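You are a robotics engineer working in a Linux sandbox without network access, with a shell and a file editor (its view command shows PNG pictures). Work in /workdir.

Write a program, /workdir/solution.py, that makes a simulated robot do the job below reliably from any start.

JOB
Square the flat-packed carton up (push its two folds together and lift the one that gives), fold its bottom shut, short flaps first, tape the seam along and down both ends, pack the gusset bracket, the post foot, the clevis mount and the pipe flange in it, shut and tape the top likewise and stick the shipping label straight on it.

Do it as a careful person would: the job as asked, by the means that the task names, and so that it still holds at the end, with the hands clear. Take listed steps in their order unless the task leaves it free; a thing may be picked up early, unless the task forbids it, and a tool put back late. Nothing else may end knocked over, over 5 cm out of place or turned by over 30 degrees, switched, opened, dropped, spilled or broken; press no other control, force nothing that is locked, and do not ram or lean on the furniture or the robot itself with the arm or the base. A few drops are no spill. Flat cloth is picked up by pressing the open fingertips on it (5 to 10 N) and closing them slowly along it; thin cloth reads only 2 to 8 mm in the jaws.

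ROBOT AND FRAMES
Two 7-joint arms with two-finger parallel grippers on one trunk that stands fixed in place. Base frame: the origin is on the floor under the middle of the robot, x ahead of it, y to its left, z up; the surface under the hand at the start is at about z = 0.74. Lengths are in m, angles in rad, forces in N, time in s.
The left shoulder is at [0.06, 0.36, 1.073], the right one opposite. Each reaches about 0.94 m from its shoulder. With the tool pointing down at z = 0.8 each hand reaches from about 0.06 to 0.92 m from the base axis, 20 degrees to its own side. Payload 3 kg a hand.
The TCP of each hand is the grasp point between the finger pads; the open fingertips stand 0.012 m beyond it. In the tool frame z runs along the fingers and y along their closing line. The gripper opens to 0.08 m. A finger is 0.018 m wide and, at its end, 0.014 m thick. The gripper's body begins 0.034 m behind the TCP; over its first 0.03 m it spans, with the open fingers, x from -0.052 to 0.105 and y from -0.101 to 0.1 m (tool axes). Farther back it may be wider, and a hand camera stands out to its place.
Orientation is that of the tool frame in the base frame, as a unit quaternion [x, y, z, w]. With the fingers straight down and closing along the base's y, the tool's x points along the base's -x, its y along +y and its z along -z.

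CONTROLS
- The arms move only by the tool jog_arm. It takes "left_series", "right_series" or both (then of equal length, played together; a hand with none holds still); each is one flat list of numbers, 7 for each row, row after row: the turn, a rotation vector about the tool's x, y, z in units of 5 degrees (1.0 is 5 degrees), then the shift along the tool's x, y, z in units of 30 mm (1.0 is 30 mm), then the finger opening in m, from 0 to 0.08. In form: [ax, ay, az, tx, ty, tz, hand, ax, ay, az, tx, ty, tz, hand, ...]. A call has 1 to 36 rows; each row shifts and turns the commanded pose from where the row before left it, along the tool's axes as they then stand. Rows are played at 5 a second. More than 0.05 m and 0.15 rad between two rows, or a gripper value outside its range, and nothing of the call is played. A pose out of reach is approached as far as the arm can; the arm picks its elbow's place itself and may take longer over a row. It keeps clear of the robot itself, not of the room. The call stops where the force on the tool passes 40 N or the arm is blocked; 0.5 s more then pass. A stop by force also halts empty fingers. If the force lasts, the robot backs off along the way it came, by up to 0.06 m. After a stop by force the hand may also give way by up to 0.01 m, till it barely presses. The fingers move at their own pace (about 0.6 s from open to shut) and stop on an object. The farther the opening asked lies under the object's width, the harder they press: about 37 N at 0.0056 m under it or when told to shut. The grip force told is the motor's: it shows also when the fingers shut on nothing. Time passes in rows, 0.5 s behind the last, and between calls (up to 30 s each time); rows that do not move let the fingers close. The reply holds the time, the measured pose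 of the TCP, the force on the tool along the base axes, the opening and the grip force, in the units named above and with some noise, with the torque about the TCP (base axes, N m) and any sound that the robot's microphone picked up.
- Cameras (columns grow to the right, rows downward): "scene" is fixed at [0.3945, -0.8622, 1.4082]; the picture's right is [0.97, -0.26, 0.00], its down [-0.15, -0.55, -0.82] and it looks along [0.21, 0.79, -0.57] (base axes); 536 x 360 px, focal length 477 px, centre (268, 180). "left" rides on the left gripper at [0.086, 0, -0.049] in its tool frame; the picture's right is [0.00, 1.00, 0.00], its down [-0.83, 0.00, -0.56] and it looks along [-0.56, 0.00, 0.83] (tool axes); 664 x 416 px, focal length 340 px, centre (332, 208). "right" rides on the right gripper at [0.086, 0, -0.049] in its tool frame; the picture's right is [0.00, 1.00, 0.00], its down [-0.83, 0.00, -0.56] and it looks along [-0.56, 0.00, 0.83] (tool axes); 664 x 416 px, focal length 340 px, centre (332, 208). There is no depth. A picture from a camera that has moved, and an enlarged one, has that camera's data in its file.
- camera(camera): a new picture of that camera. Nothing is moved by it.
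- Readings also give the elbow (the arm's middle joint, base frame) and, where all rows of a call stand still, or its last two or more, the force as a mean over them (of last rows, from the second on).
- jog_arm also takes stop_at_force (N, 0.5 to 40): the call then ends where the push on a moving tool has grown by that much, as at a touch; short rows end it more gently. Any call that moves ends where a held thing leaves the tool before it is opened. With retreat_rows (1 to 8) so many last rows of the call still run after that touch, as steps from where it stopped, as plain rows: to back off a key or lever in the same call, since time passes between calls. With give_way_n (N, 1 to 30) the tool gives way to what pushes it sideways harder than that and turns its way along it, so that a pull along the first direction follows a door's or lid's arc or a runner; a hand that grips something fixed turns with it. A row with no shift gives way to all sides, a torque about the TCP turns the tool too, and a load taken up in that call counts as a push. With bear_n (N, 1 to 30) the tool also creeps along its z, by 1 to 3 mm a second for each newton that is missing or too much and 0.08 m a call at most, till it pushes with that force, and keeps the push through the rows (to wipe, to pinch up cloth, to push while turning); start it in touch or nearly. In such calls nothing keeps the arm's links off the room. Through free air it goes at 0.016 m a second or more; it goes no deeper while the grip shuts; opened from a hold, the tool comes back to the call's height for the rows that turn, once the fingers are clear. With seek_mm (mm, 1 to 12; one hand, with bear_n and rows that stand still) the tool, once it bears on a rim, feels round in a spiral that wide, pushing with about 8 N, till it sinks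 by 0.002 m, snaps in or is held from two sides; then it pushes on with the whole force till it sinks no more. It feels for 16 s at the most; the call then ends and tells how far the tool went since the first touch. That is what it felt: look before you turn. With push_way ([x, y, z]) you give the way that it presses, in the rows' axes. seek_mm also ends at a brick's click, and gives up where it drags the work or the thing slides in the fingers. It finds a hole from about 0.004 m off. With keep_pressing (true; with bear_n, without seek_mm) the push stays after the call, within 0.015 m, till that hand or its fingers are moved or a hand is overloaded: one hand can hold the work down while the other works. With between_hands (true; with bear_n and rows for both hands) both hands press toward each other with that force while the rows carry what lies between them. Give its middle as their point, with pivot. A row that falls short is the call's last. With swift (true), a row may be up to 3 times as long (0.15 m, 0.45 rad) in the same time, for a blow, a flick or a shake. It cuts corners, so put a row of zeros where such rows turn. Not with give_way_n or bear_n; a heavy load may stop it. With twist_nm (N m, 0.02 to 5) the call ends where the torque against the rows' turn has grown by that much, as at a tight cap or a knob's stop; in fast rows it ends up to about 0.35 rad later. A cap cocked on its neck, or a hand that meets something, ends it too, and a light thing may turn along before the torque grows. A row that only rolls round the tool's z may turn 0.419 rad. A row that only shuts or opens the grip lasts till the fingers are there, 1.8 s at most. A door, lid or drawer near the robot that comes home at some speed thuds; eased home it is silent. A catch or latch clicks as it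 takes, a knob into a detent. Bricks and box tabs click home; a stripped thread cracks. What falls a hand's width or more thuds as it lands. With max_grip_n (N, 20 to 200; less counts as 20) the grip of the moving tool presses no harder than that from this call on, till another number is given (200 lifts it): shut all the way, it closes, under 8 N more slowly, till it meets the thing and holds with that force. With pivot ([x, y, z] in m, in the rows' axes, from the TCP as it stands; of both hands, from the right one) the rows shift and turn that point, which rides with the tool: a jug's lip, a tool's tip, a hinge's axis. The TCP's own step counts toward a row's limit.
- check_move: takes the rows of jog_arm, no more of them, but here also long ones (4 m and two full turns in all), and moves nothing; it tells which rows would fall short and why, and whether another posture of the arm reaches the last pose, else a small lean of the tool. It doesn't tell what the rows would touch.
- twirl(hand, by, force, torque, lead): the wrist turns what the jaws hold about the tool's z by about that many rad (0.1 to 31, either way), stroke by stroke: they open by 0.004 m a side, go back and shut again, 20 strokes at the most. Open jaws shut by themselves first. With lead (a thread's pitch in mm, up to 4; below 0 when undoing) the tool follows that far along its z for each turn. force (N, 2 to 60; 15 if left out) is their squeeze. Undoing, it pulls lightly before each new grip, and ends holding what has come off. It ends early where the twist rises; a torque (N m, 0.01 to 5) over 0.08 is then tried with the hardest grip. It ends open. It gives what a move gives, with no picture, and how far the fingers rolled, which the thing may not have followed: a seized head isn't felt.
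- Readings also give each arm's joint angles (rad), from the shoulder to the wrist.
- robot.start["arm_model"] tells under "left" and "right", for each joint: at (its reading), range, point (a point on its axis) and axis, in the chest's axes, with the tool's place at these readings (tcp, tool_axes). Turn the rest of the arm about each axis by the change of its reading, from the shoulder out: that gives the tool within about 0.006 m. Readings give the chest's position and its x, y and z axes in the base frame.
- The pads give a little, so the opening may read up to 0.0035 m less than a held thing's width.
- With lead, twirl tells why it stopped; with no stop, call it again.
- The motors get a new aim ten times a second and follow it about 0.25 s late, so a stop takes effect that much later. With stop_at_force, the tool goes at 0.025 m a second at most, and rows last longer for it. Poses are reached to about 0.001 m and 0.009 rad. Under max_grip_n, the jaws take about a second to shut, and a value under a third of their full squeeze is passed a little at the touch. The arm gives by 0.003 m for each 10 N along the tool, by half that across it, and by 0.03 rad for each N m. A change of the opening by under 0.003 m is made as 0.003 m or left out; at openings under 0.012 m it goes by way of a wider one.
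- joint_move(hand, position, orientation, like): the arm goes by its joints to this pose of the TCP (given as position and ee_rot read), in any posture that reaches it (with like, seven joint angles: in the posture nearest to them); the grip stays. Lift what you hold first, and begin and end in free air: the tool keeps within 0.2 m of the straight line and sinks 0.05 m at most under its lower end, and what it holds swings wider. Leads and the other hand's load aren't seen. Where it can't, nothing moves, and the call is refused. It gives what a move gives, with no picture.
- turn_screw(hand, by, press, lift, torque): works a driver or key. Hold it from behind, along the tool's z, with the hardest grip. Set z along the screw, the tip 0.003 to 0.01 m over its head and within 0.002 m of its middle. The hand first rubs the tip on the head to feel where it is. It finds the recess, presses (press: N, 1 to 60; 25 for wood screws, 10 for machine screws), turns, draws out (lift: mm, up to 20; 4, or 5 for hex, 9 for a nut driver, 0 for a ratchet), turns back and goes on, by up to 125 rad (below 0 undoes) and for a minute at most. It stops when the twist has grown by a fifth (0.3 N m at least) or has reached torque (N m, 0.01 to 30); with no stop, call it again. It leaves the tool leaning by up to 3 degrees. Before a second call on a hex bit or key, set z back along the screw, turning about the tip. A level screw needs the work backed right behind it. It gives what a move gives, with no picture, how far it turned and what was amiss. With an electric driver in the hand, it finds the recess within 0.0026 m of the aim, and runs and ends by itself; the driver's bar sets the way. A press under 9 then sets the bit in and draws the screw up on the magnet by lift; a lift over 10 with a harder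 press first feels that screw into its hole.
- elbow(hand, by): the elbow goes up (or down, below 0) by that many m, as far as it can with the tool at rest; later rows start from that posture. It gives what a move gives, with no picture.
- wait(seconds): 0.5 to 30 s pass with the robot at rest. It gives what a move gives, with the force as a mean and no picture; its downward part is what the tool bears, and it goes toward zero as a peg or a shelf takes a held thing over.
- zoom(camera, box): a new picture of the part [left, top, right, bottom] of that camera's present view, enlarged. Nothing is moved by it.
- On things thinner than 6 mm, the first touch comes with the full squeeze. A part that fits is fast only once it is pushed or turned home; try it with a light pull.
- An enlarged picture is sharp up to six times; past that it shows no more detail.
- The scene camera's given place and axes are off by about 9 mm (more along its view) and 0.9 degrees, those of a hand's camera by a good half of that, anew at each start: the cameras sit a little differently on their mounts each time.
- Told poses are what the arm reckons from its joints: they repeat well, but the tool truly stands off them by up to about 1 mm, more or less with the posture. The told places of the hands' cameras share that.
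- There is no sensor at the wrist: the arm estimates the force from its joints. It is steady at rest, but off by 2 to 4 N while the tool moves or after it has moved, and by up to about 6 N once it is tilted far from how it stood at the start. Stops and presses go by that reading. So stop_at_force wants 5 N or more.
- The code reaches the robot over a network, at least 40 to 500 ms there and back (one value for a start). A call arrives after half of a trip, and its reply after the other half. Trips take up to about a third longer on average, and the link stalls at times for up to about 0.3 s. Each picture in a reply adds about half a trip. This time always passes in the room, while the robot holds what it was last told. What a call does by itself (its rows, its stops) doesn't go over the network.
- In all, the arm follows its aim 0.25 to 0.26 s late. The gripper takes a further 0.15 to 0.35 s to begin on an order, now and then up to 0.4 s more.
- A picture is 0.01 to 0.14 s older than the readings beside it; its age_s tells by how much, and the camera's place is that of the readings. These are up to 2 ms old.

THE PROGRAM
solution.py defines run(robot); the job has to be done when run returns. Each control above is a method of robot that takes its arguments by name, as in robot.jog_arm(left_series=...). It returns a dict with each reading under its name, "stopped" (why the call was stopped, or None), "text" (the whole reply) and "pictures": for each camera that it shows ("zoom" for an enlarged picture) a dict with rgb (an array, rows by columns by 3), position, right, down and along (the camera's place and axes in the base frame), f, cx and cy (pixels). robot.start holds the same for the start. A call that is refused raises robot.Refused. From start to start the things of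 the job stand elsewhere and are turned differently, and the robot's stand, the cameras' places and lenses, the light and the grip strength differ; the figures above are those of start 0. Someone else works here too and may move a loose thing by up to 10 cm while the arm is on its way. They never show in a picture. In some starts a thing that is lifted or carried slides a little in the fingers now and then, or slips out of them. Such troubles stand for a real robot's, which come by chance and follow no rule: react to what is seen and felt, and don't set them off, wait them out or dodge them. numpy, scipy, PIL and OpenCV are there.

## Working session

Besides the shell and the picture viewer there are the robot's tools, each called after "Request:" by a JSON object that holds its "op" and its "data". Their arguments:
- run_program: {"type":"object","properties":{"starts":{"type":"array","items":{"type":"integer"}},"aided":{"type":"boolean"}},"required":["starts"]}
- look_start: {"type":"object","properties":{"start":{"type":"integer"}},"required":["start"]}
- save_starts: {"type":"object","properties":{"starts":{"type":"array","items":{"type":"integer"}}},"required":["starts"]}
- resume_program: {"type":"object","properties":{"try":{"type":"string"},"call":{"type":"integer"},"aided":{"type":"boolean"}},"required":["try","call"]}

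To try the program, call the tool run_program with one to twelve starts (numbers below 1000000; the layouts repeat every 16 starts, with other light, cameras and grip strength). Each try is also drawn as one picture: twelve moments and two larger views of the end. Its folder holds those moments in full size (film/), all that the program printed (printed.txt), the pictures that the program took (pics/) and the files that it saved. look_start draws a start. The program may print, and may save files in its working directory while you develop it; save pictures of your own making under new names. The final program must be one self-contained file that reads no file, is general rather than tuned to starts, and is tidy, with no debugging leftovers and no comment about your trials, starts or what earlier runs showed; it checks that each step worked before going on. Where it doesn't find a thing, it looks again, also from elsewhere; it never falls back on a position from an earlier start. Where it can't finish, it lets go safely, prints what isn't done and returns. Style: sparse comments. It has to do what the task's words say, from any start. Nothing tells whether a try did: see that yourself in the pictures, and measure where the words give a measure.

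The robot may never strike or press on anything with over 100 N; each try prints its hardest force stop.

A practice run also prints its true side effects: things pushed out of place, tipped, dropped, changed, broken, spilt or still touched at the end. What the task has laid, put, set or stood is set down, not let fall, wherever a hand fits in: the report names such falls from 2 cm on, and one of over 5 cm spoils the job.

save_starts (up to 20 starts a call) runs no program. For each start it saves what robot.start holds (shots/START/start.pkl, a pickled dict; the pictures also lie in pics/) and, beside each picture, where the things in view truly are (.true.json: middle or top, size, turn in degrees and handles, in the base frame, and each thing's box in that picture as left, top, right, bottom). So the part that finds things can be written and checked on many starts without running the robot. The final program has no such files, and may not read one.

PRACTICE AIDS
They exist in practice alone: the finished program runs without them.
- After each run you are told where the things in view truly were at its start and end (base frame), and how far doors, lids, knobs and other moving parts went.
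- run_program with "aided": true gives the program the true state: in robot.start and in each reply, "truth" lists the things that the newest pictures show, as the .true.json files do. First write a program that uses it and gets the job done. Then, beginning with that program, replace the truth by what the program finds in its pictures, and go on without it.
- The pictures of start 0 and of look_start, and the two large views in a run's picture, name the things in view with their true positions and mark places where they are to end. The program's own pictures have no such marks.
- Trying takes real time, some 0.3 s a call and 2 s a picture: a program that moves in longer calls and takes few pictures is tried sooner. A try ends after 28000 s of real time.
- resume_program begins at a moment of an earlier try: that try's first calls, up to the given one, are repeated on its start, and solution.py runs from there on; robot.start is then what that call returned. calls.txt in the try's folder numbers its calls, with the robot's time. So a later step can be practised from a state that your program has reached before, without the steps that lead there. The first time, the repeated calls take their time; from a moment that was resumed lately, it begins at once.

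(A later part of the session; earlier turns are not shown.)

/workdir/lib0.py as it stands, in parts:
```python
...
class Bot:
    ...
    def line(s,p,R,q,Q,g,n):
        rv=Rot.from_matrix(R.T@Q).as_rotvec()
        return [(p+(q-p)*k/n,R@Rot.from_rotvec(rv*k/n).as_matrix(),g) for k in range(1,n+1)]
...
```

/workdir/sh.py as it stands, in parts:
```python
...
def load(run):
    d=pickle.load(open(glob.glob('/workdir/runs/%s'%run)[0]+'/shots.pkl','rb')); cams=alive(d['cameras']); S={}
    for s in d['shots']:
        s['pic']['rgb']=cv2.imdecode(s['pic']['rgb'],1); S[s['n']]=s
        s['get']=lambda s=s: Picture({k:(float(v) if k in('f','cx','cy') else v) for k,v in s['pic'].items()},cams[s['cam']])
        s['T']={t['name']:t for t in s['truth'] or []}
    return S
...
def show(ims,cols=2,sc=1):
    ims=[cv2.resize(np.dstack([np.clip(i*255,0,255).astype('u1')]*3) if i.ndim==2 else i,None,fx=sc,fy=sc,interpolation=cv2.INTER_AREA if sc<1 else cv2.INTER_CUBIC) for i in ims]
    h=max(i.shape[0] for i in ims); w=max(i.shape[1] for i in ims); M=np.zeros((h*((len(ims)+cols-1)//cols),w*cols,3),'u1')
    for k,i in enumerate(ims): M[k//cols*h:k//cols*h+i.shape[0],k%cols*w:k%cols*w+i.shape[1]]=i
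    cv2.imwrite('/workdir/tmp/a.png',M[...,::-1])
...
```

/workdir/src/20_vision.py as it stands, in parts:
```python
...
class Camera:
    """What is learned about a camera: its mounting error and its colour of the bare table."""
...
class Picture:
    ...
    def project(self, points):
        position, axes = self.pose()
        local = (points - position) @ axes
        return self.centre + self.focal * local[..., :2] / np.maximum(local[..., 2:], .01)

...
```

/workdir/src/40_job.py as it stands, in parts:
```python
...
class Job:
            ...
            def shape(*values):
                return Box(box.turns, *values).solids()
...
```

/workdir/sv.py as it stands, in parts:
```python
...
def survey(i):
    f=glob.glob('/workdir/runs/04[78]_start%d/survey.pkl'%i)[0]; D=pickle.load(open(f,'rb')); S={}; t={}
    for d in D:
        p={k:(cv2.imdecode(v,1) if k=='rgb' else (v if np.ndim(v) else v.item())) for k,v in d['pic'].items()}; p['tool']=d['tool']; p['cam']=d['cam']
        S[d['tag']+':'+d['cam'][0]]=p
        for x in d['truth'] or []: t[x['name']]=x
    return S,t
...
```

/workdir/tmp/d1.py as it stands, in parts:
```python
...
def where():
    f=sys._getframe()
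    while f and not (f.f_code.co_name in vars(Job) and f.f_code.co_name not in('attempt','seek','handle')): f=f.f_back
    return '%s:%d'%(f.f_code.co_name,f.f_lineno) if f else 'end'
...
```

```bash
cd /workdir; cat dev.py; cat build.py; cat lg.sh; cat sh.py; cat ed.py; cat tmp/t3.py
```

```text
# ================= development harness (not part of the final program)
import pickle,zlib,base64,traceback,time as _time
np.set_printoptions(suppress=True,linewidth=200)
class Proxy:
    def __init__(s,r): s.r=r; s.start=r.start; s.Refused=r.Refused; s.n=0; s.t=r.start['time']; s.truth={}; s.f=open('log.txt','w'); s.states={}; s.shots=[]; s.pic=0
    def log(s,*a): print('%d t%.0f'%(s.n,s.t),*a,file=s.f,flush=True)
    def __getattr__(s,k):
        def call(**kw):
            s.n+=1; r=getattr(s.r,k)(**kw); s.t=r.get('time',s.t)
            if r.get('truth') and k in('camera','zoom'):
                for t in r['truth']: s.truth[t['name'].replace('flat-packed carton','C').strip()]=dict(t,n=s.n)
            if k in('camera','zoom'):
                p=r['pictures'][kw['camera'] if k=='camera' else 'zoom']; f=sys._getframe(); w=[]
                while f: w+=[f.f_code.co_name] if f.f_code.co_name in vars(Job) else []; f=f.f_back
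                s.shots.append(dict(n=s.n,cam=kw['camera'],where=w,pic={a:(np.array(v) if a!='rgb' else cv2.imencode('.png',v)[1]) for a,v in p.items()},truth=r.get('truth'),aim=dict(s.job.hands.aim),box=s.job.box and (s.job.box.turns,*s.job.box.values())))
            for l in r['text'].split('\n'):
                if not l.startswith(('left_','right_','time','chest')) and 'joints allow' not in l and not('as much as was asked' in l and sys._getframe(3).f_code.co_name in('set_down','stand_up','put_gun_back')) and 'stops so far' not in l and k not in('camera','zoom') and l.strip(): s.log('  >',re.sub(r'the force on the tool |; the commanded pose.*|\(the readings.*?\)|, approached as far as the arm can| by as much as was asked|\(1 is at the shoulder\)','',l)[:150])
            if k=='jog_arm':
                F=[np.linalg.norm(r[h+'_force']) for h in HANDS]; f=sys._getframe()
                while f.f_back and f.f_code.co_name not in vars(Job): f=f.f_back
                for h in HANDS:
                    q=vec(*r[h+'_joint angles'])
                    if h+'_series' in kw and abs(q[:,None]-s.job.hands.arms[h].limits).min()<.06: s.log('  Q',f.f_code.co_name,h,q.round(2))
                if f.f_code.co_name=='run_tape' and 'right_series' in kw and TAPE_LOG:
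                    g=sys._getframe()
                    while g.f_back is not f: g=g.f_back
                    b=s.job.box; M=rot(Z,b.yaw).T; p=vec(*r['right_position'])+Rotation.from_quat(r['right_ee_rot']).as_matrix()@f.f_locals['nose']
                    if g.f_code.co_name!='roll' or TAPE_LOG>1: s.log('  T',g.f_code.co_name,(M@(p-b.at(0,0))*1000).round().astype(int),'shift',(M@f.f_locals['shift']*1000).round().astype(int),'F',(M@r['right_force']).round().astype(int),(M@r['left_force']).round().astype(int))
                if 'left_series' in kw and r['left_elbow'][1]>.40: s.log('  E',f.f_code.co_name,np.round(r['left_elbow'],2),np.round(r['left_joint angles'],1))
                if max(F)>FORCE_LOG: s.log('  F',f.f_code.co_name,f.f_lineno,*[np.round(r[h+'_force']).astype(int) for h in HANDS])
            return r
        return call
import sys
FORCE_LOG=17; TAPE_LOG=1
def carton_truth(t):
    if 'C' not in t: return ''
    s='C%s y%.0f t%s '%(np.round(t['C']['centre'],3),t['C']['yaw'],t['C']['tilt'])
    for n in sorted(t):
        if 'now' in t[n] and t[n]['n']>=t['C']['n']-3 and abs(t[n]['now'])>1.5: s+=''.join(w[0] if w!='bottom' else 'B' for w in n.split()[1:3])+':%.0f '%t[n]['now']
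    return s
def rel(P,h,name):
    t=P.truth.get(name); p,R=P.job.hands.pose(h)
    return t and ((R.T@(vec(*t['centre'])-p)*1000).round(),t['yaw'],t.get('tilt'),P.n-t['n'])
def watch(name):
    f=getattr(Job,name)
    def g(job,*a,**k):
        P=job.hands.robot
        if not name.startswith(('look','follow')):
            P.log(name,*[x if not isinstance(x,tuple) else np.round(x,3) for x in a if isinstance(x,(str,int,tuple)) and name not in('put_gun_back','run_tape')][:2]); h=job.hands; r=h.robot; h.robot=None; reply=h.reply; h.reply={k:v for k,v in reply.items() if k not in('pictures','arm_model','truth')}
            P.states[P.n]=name,zlib.compress(pickle.dumps(plain(job))); h.robot=r; h.reply=reply
        try:
            v=f(job,*a,**k)
            if name=='raise_gun':
                d=rel(P,'right','red tape gun'); P.log(' droop',round(v,1),d and (d[0],round(heading((-d[0][0],d[0][2])),1),d[-1]),'grip',job.hands.reply['right_finger_force'])
            return v
        except Trouble as t: P.log('!!',name,t); raise
        finally:
            if name in('look_at_box','follow_box') and job.box: P.log(name,job.box.turns,job.box.values()[:2].round(4),job.box.values()[2:].round().astype(int),LAST,'|',carton_truth(P.truth))
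            if name=='look_at_lying': P.log(name,job.lying.round(3),LAST,'|',carton_truth(P.truth))
            if name in('survey','look_for_parts'): P.log(name,job.edge,{n[:4]:(p[:2].round(3).tolist(),n in P.truth and ((p[:2]-P.truth[n]['centre'][:2])*1000).round().tolist()) for n,p in job.parts.items()})
            if name=='take_part': P.log(' took',a[0],'opening',job.hands.opening('left'),LAST,rel(P,'left',a[0]))
    g.__name__=name; setattr(Job,name,g)
def plain(o):
    if type(o).__name__ in('Job','Hands','Arm','Camera','Box'): return ('OBJ',type(o).__name__,plain(vars(o)))
    return {k:plain(v) for k,v in o.items()} if isinstance(o,dict) else o
def alive(o):
    if isinstance(o,tuple) and len(o)==3 and isinstance(o[0],str) and o[0]=='OBJ':
        x=object.__new__(globals()[o[1]]); x.__dict__=alive(o[2]); return x
    return {k:alive(v) for k,v in o.items()} if isinstance(o,dict) else o
LAST=[0]; _fit=fit
def fit(*a,**k):
    r=_fit(*a,**k); LAST[0]=round(float(r[1]),2); return r
for _n in 'survey look_for_parts look_at_box look_at_lying follow_box take_part park slide_flat unfold stand_up shear spread fold_short_flaps shut_and_tape take_gun raise_gun run_tape put_gun_back quarter_turn pack_part take_label lay_label'.split()+WATCH:
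    if hasattr(Job,_n): watch(_n)
def run(robot):
    P=Proxy(robot)
    if RESUME:
        n,blob=min(RESUME,key=lambda r:abs(r[0]-robot.start['time']))[1:]; job=alive(pickle.loads(zlib.decompress(base64.b64decode(blob)))); job.hands.robot=P; P.n=n
    else: job=Job(P)
    P.job=job
    try:
        try: main(job,P); P.log('DONE')
        except (Trouble,robot.Refused) as t: print('Stopped',t); P.log('STOPPED',t)
        job.hands.withdraw()
    except Exception: print(traceback.format_exc()[-700:]); P.log(traceback.format_exc()[-900:])
    finally: pickle.dump(P.states,open('states.pkl','wb')); pickle.dump(dict(shots=P.shots,cameras=plain(job.hands.cameras)),open('shots.pkl','wb'))
#!/usr/bin/env python3
"""build.py final | build.py [-r try:call,...] [-w names] ['code using job,P']"""
import sys,glob,pickle,base64,re
src=''.join(open(f).read() for f in sorted(glob.glob('/workdir/src/*.py'))); a=sys.argv[1:]
if a!=['final']:
    R=[]; W=[]
    while a and a[0] in('-r','-w'):
        if a[0]=='-w': W=a[1].split(',')
        else:
            for x in a[1].split(','):
                t,n=x.split(':'); d=glob.glob('/workdir/runs/%s*'%t)[0]; name,b=pickle.load(open(d+'/states.pkl','rb'))[int(n)]
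                tm=float(re.search(r'^%s t(\d+) '%n,open(d+'/log.txt').read(),re.M)[1]); R.append((tm,int(n),base64.b64encode(b).decode())); print(d,name,tm)
        a=a[2:]
    code=a[0] if a else 'for name,step in job.steps(): step()'
    src+='\nRESUME=%r\nWATCH=%r\n'%(R,W)+open('/workdir/dev.py').read()+'def main(job,P):\n'+''.join('    '+l+'\n' for l in code.split('\n'))
compile(src,'solution.py','exec'); open('/workdir/solution.py','w').write(src); print(len(src))
#!/bin/bash
# lg.sh run [regex] : troubles and ends of a batch
for d in /workdir/runs/$1*; do echo "== ${d##*/}"; grep -E "${2:-leant|!!|STOPPED|DONE|Error|limit|reach|blocked|thud|  Q |  E |droop|  F |left the|slid }" $d/log.txt | cut -c1-${W:-170} | head -${N:-14}; grep -vE "^Stopped" $d/printed.txt | cut -c1-120 | head -5; done
"""load shots of a dev run"""
import sys,glob,pickle,os
sys.path.insert(0,'/workdir')
for f in sorted(glob.glob('/workdir/src/*.py')): exec(open(f).read())
np.set_printoptions(suppress=True,linewidth=200)
def alive(o):
    if isinstance(o,tuple) and len(o)==3 and isinstance(o[0],str) and o[0]=='OBJ':
        x=object.__new__(globals()[o[1]]); x.__dict__=alive(o[2]); return x
    return {k:alive(v) for k,v in o.items()} if isinstance(o,dict) else o
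def load(run):
    d=pickle.load(open(glob.glob('/workdir/runs/%s'%run)[0]+'/shots.pkl','rb')); cams=alive(d['cameras']); S={}
    for s in d['shots']:
        s['pic']['rgb']=cv2.imdecode(s['pic']['rgb'],1); S[s['n']]=s
        s['get']=lambda s=s: Picture({k:(float(v) if k in('f','cx','cy') else v) for k,v in s['pic'].items()},cams[s['cam']])
        s['T']={t['name']:t for t in s['truth'] or []}
    return S
def state(run,n):
    import zlib
    return alive(pickle.loads(zlib.decompress(pickle.load(open(glob.glob('/workdir/runs/%s'%run)[0]+'/states.pkl','rb'))[n][1])))
def draw(p,solids,col=(255,0,255),im=None):
    im=p.rgb.copy() if im is None else im; a,b,s,n=outline(p,solids,3); V=np.vstack(solids)
    for u,v in p.project(V[a]+(V[b]-V[a])*s): cv2.circle(im,(int(round(u)),int(round(v))),0,col,-1)
    return im
def show(ims,cols=2,sc=1):
    ims=[cv2.resize(np.dstack([np.clip(i*255,0,255).astype('u1')]*3) if i.ndim==2 else i,None,fx=sc,fy=sc,interpolation=cv2.INTER_AREA if sc<1 else cv2.INTER_CUBIC) for i in ims]
    h=max(i.shape[0] for i in ims); w=max(i.shape[1] for i in ims); M=np.zeros((h*((len(ims)+cols-1)//cols),w*cols,3),'u1')
    for k,i in enumerate(ims): M[k//cols*h:k//cols*h+i.shape[0],k%cols*w:k%cols*w+i.shape[1]]=i
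    cv2.imwrite('/workdir/tmp/a.png',M[...,::-1])
def true_box(s,turns):
    T=s['T']; C='flat-packed carton'
    if C not in T or C+' back wall' not in T: return None
    c=np.mean([T[C]['centre'],T[C+' back wall']['centre']],0); d=np.subtract(T[C+' back wall']['centre'],T[C]['centre'])
    return c,d
"""ed(file, old, new, ...) : checked replacements in src"""
import glob
def ed(f,*pairs):
    f=glob.glob('/workdir/src/%s*'%f)[0] if f.isdigit() else '/workdir/'+f; s=open(f).read()
    for a,b in zip(pairs[::2],pairs[1::2]):
        if s.count(a)!=1: print('!! count',s.count(a),a[:70]); continue
        s=s.replace(a,b)
    open(f,'w').write(s)
def sub(f,start,end,new):
    f=glob.glob('/workdir/src/%s*'%f)[0]; s=open(f).read(); a=s.index(start); b=s.index(end,a+1) if end else len(s); open(f,'w').write(s[:a]+new+s[b:])
exec(open('/workdir/sh.py').read())
S=pickle.load(open('/workdir/shots/0/start.pkl','rb')); A=Arm(S['arm_model']['right'],S['chest position'],25)
nose=vec(-.179,-.038,0)
def ok(x,y,yaw,th,turns,along,above,lean,sw):
    b=Box(turns,x,y,yaw); p,R,_=by_tip(b.at(along,0,above),rot(Z,yaw)@rot(Y,-lean)@frame(Y,X)@rot(Y,-th),rot(Y,th)@nose)
    q,e=A.posture(p,R,sw); return e<.001 and .55<q[3]<2.9 and q[5]>-.4 and abs(q[:,None]-A.limits).min()>.08
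def edge(f,a,b):
    for _ in range(6):
        m=(a+b)/2
        if f(m): a=m
        else: b=m
    return a
for y in (-.18,-.14):
  for yaw in (-25,-30,-35,-40):
    o=[]
    for th in (10,0,-10):
        hi=edge(lambda x:all(ok(x,y,yaw,th,t,.128,a,-25,25) for t,a in((0,.01),(2,-.047))),.55,.75)
        lo=edge(lambda x:all(any(ok(x,y,yaw,th,t,al,ab,le,sw) for sw in(45,25,70)) for t in(0,2) for al,ab,le in((-.126,-.012,56),(-.113,-.053,58))),.68,.45)
        o.append('th%d %.3f-%.3f'%(th,lo,hi))
    print(y,yaw,*o)
```

```bash
cd /workdir && cat > tmp/p1.py <<'E'
import json,glob
for i in range(16):
    T={}
    for f in sorted(glob.glob(f'shots/{i}/pics/*.true.json')):
        d=json.load(open(f)); d=d if isinstance(d,list) else d.get('things',d)
        for t in d: T[t['name']]=t
    if i==0: print(list(T))
    print(i,*[(n[:12],[round(x,2) for x in T[n]['centre'][:2]],[round(x,2) for x in T[n].get('size',[])],T[n].get('yaw')) for n in T if any(k in n for k in('poster','gun','sheet','instr','card '))])
E
python3 tmp/p1.py; python3 tmp/t3.py
```

```text
['flat-packed carton', 'gusset bracket', 'flat-packed carton inside', 'post foot', 'clevis mount', 'pipe flange', 'shipping label', 'flat-packed carton back wall', 'flat-packed carton right wall', 'flat-packed carton back top flap', 'flat-packed carton back bottom flap', 'flat-packed carton right top flap', 'flat-packed carton right bottom flap', 'small crate', 'flat-packed carton left wall', 'flat-packed carton front top flap']
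0
1
2
3
4
5
6
7
8 ('red tape gun', [0.69, -0.55], [0.31, 0.12, 0.06], 23.0)
9
10 ('red tape gun', [0.66, -0.57], [0.31, 0.12, 0.06], 5.0)
11
12
13
14
15
-0.18 -25 th10 0.597-0.703 th0 0.569-0.712 th-10 0.569-0.719
-0.18 -30 th10 0.655-0.725 th0 0.569-0.734 th-10 0.551-0.741
-0.18 -35 th10 0.680-0.747 th0 0.597-0.747 th-10 0.540-0.747
-0.18 -40 th10 0.680-0.747 th0 0.680-0.747 th-10 0.529-0.747
-0.14 -25 th10 0.623-0.706 th0 0.547-0.716 th-10 0.536-0.722
-0.14 -30 th10 0.680-0.728 th0 0.572-0.738 th-10 0.522-0.741
-0.14 -35 th10 0.680-0.747 th0 0.648-0.747 th-10 0.511-0.747
-0.14 -40 th10 0.680-0.747 th0 0.680-0.747 th-10 0.547-0.747
```

```bash
cd /workdir && ls runs | tail -30; cat tmp/map2.py | head -30; cat sv.py; cat runs/054_start15/calls.txt | tail -5; ls runs/054_start15
```

```text
048_start8
048_start9
049_start10
049_start14
049_start2
049_start5
050_start5
051_start2
052_start14
053_start0
053_start10
053_start12
053_start14
053_start2
053_start5
053_start8
053_start9
054_start1
054_start12
054_start14
054_start15
054_start2
054_start3
054_start4
054_start7
054_start8
054_start9
055_start4
056_start2
057_start15
import sys; sys.path.insert(0,'/workdir')
from sv import *
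exec(open('/workdir/lib1.py').read())
ims=[]
for i in range(16):
    S,t=survey(i); res=.0028
    xs=np.arange(1.05,.28,-res); ys=np.arange(.5,-.85,-res); Yy,Xx=np.meshgrid(ys,xs); P=np.dstack([Xx,Yy,Xx*0+.745])
    out=[]
    for k in ('over:l','over:r'):
        uv=(proj(S[k],P)-.5).astype('f4'); out.append(cv2.remap(S[k]['rgb'],uv[...,0],uv[...,1],cv2.INTER_LINEAR))
    im=np.where((Yy>-.15)[...,None],out[0],out[1]).copy()
    ov=im.copy()
    for x in np.arange(.3,1.01,.1): r=int((1.05-x)/res); cv2.line(ov,(0,r),(im.shape[1],r),(255,0,0) if abs(x-.6)<.01 else (0,0,0),1); cv2.putText(im,'%.1f'%x,(0,r-2),0,.35,(255,255,0))
    for y in np.arange(-.8,.41,.1): c=int((.5-y)/res); cv2.line(ov,(c,0),(c,im.shape[0]),(255,0,0) if abs(y)<.01 else (0,0,0),1)
    im=cv2.addWeighted(im,.7,ov,.3,0); cv2.putText(im,str(i),(30,im.shape[0]-8),0,.7,(0,255,255),2)
    ims.append(im); g=t.get('red tape gun'); print(i,g and (g['centre'],g['yaw']),[n for n in t if 'carton' not in n and n.split()[-1] not in 'gun crate label feeder bracket foot mount flange'])
save(tile(ims,4))
import pickle,glob,numpy as np,cv2
from PIL import Image
def survey(i):
    f=glob.glob('/workdir/runs/04[78]_start%d/survey.pkl'%i)[0]; D=pickle.load(open(f,'rb')); S={}; t={}
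    for d in D:
        p={k:(cv2.imdecode(v,1) if k=='rgb' else (v if np.ndim(v) else v.item())) for k,v in d['pic'].items()}; p['tool']=d['tool']; p['cam']=d['cam']
        S[d['tag']+':'+d['cam'][0]]=p
        for x in d['truth'] or []: t[x['name']]=x
    return S,t
def save(im,f='a'): Image.fromarray(np.ascontiguousarray(im).astype('u1')).save('/workdir/tmp/%s.png'%f)
def tile(ims,cols,sc=1):
    ims=[cv2.resize(np.ascontiguousarray(i if i.ndim==3 else np.dstack([i]*3)).astype('u1'),None,fx=sc,fy=sc,interpolation=cv2.INTER_AREA if sc<1 else cv2.INTER_CUBIC) for i in ims]
    h=max(i.shape[0] for i in ims); w=max(i.shape[1] for i in ims); M=np.zeros((h*((len(ims)+cols-1)//cols),w*cols,3),'u1')
    for k,i in enumerate(ims): M[k//cols*h:k//cols*h+i.shape[0],k%cols*w:k%cols*w+i.shape[1]]=i
    return M
324 589.5 s joint_move
325 590.9 s jog_arm
326 590.9 s camera
327 591.0 s camera
328 593.0 s jog_arm
calls.txt
film
film.png
log.txt
pics
printed.txt
shots.pkl
solution.py
states.pkl
```

```bash
cd /workdir && cat > tmp/p1.py <<'E'
exec(open('/workdir/sh.py').read())
import sv
for i in range(16):
    pics,T=sv.survey(i)
    if isinstance(T,list): T={t['name']:t for t in T}
    if i==0: print(list(T))
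    print(i,*[(n[:8],[round(x,2) for x in T[n]['centre'][:2]],[round(x,2) for x in T[n].get('size',[])] if 'gun' not in n else '',T[n].get('yaw')) for n in T if not any(k in n for k in('carton','gusset','post foot','clevis','pipe','label','crate'))])
E
python3 tmp/p1.py
```

```text
['flat-packed carton', 'gusset bracket', 'flat-packed carton inside', 'post foot', 'clevis mount', 'pipe flange', 'shipping label', 'red tape gun', 'flat-packed carton right bottom flap', 'flat-packed carton back bottom flap', 'flat-packed carton front bottom flap', 'flat-packed carton left bottom flap', 'flat-packed carton back wall', 'flat-packed carton left wall', 'flat-packed carton right wall', 'flat-packed carton back top flap', 'flat-packed carton left top flap', 'label feeder', 'flat-packed carton front top flap', 'flat-packed carton right top flap', 'small crate']
0 ('red tape', [0.61, -0.57], '', 5.0)
1 ('red tape', [0.64, -0.46], '', 11.0) ('leaflet', [0.97, -0.15], [0.42, 0.19, 0.27], -95.0) ('bench bi', [0.99, -0.51], [0.13, 0.18, 0.09], -93.0)
2 ('red tape', [0.81, -0.53], '', -5.0) ('bench bi', [1.14, -0.56], [0.13, 0.18, 0.09], -93.0)
3 ('red tape', [0.71, -0.57], '', 5.0)
4 ('red tape', [0.66, -0.57], '', 5.0)
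5 ('red tape', [0.61, -0.52], '', 5.0)
6 ('red tape', [0.75, -0.57], '', -15.0) ('bench bi', [1.09, -0.61], [0.13, 0.18, 0.09], -93.0)
7 ('red tape', [0.76, -0.57], '', 5.0)
8 ('red tape', [0.69, -0.55], '', 23.0)
9
10 ('red tape', [0.66, -0.57], '', 5.0) ('leaflet', [0.99, -0.28], [0.42, 0.19, 0.27], -90.0)
11 ('red tape', [0.67, -0.61], '', -3.0) ('leaflet', [0.91, -0.28], [0.42, 0.19, 0.27], -88.0)
12 ('red tape', [0.56, -0.44], '', 16.0)
13 ('red tape', [0.66, -0.51], '', 3.0) ('leaflet', [0.94, -0.24], [0.42, 0.19, 0.27], -90.0) ('bench bi', [0.99, -0.56], [0.13, 0.18, 0.09], -93.0)
14 ('red tape', [0.56, -0.52], '', 5.0)
15 ('red tape', [0.62, -0.49], '', -7.0) ('leaflet', [0.92, -0.18], [0.42, 0.19, 0.27], -94.0)
```

```bash
cd /workdir && cat > tmp/p2.py <<'E'
exec(open('/workdir/sh.py').read())
import sv
ims=[]
for i in (14,12,0,15,5,13):
    S,t=sv.survey(i); res=.0016
    xs=np.arange(1.0,.3,-res); ys=np.arange(.25,-.7,-res); Yy,Xx=np.meshgrid(ys,xs); P=np.dstack([Xx,Yy,Xx*0+.742])
    out=[]
    for k in ('over:l','over:r'):
        p=Picture(S[k],Camera()); uv=p.project(P).astype('f4'); out.append(cv2.remap(S[k]['rgb'],uv[...,0],uv[...,1],cv2.INTER_LINEAR))
    im=np.where((Yy>-.15)[...,None],out[0],out[1]).copy(); ov=im.copy()
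    for x in np.arange(.3,1.01,.1): r=int((1.0-x)/res); cv2.line(ov,(0,r),(im.shape[1],r),(255,0,0) if abs(x-.6)<.01 else (0,0,0),1); cv2.putText(im,'%.1f'%x,(0,r-2),0,.45,(255,255,0))
    for y in np.arange(-.7,.21,.1): c=int((.25-y)/res); cv2.line(ov,(c,0),(c,im.shape[0]),(255,0,0) if abs(y)<.01 else (0,0,0),1)
    im=cv2.addWeighted(im,.7,ov,.3,0); cv2.putText(im,str(i),(30,im.shape[0]-8),0,.7,(0,255,255),2); ims.append(im)
show(ims,3,.9)
E
python3 tmp/p2.py
```

```text
(no output)
```

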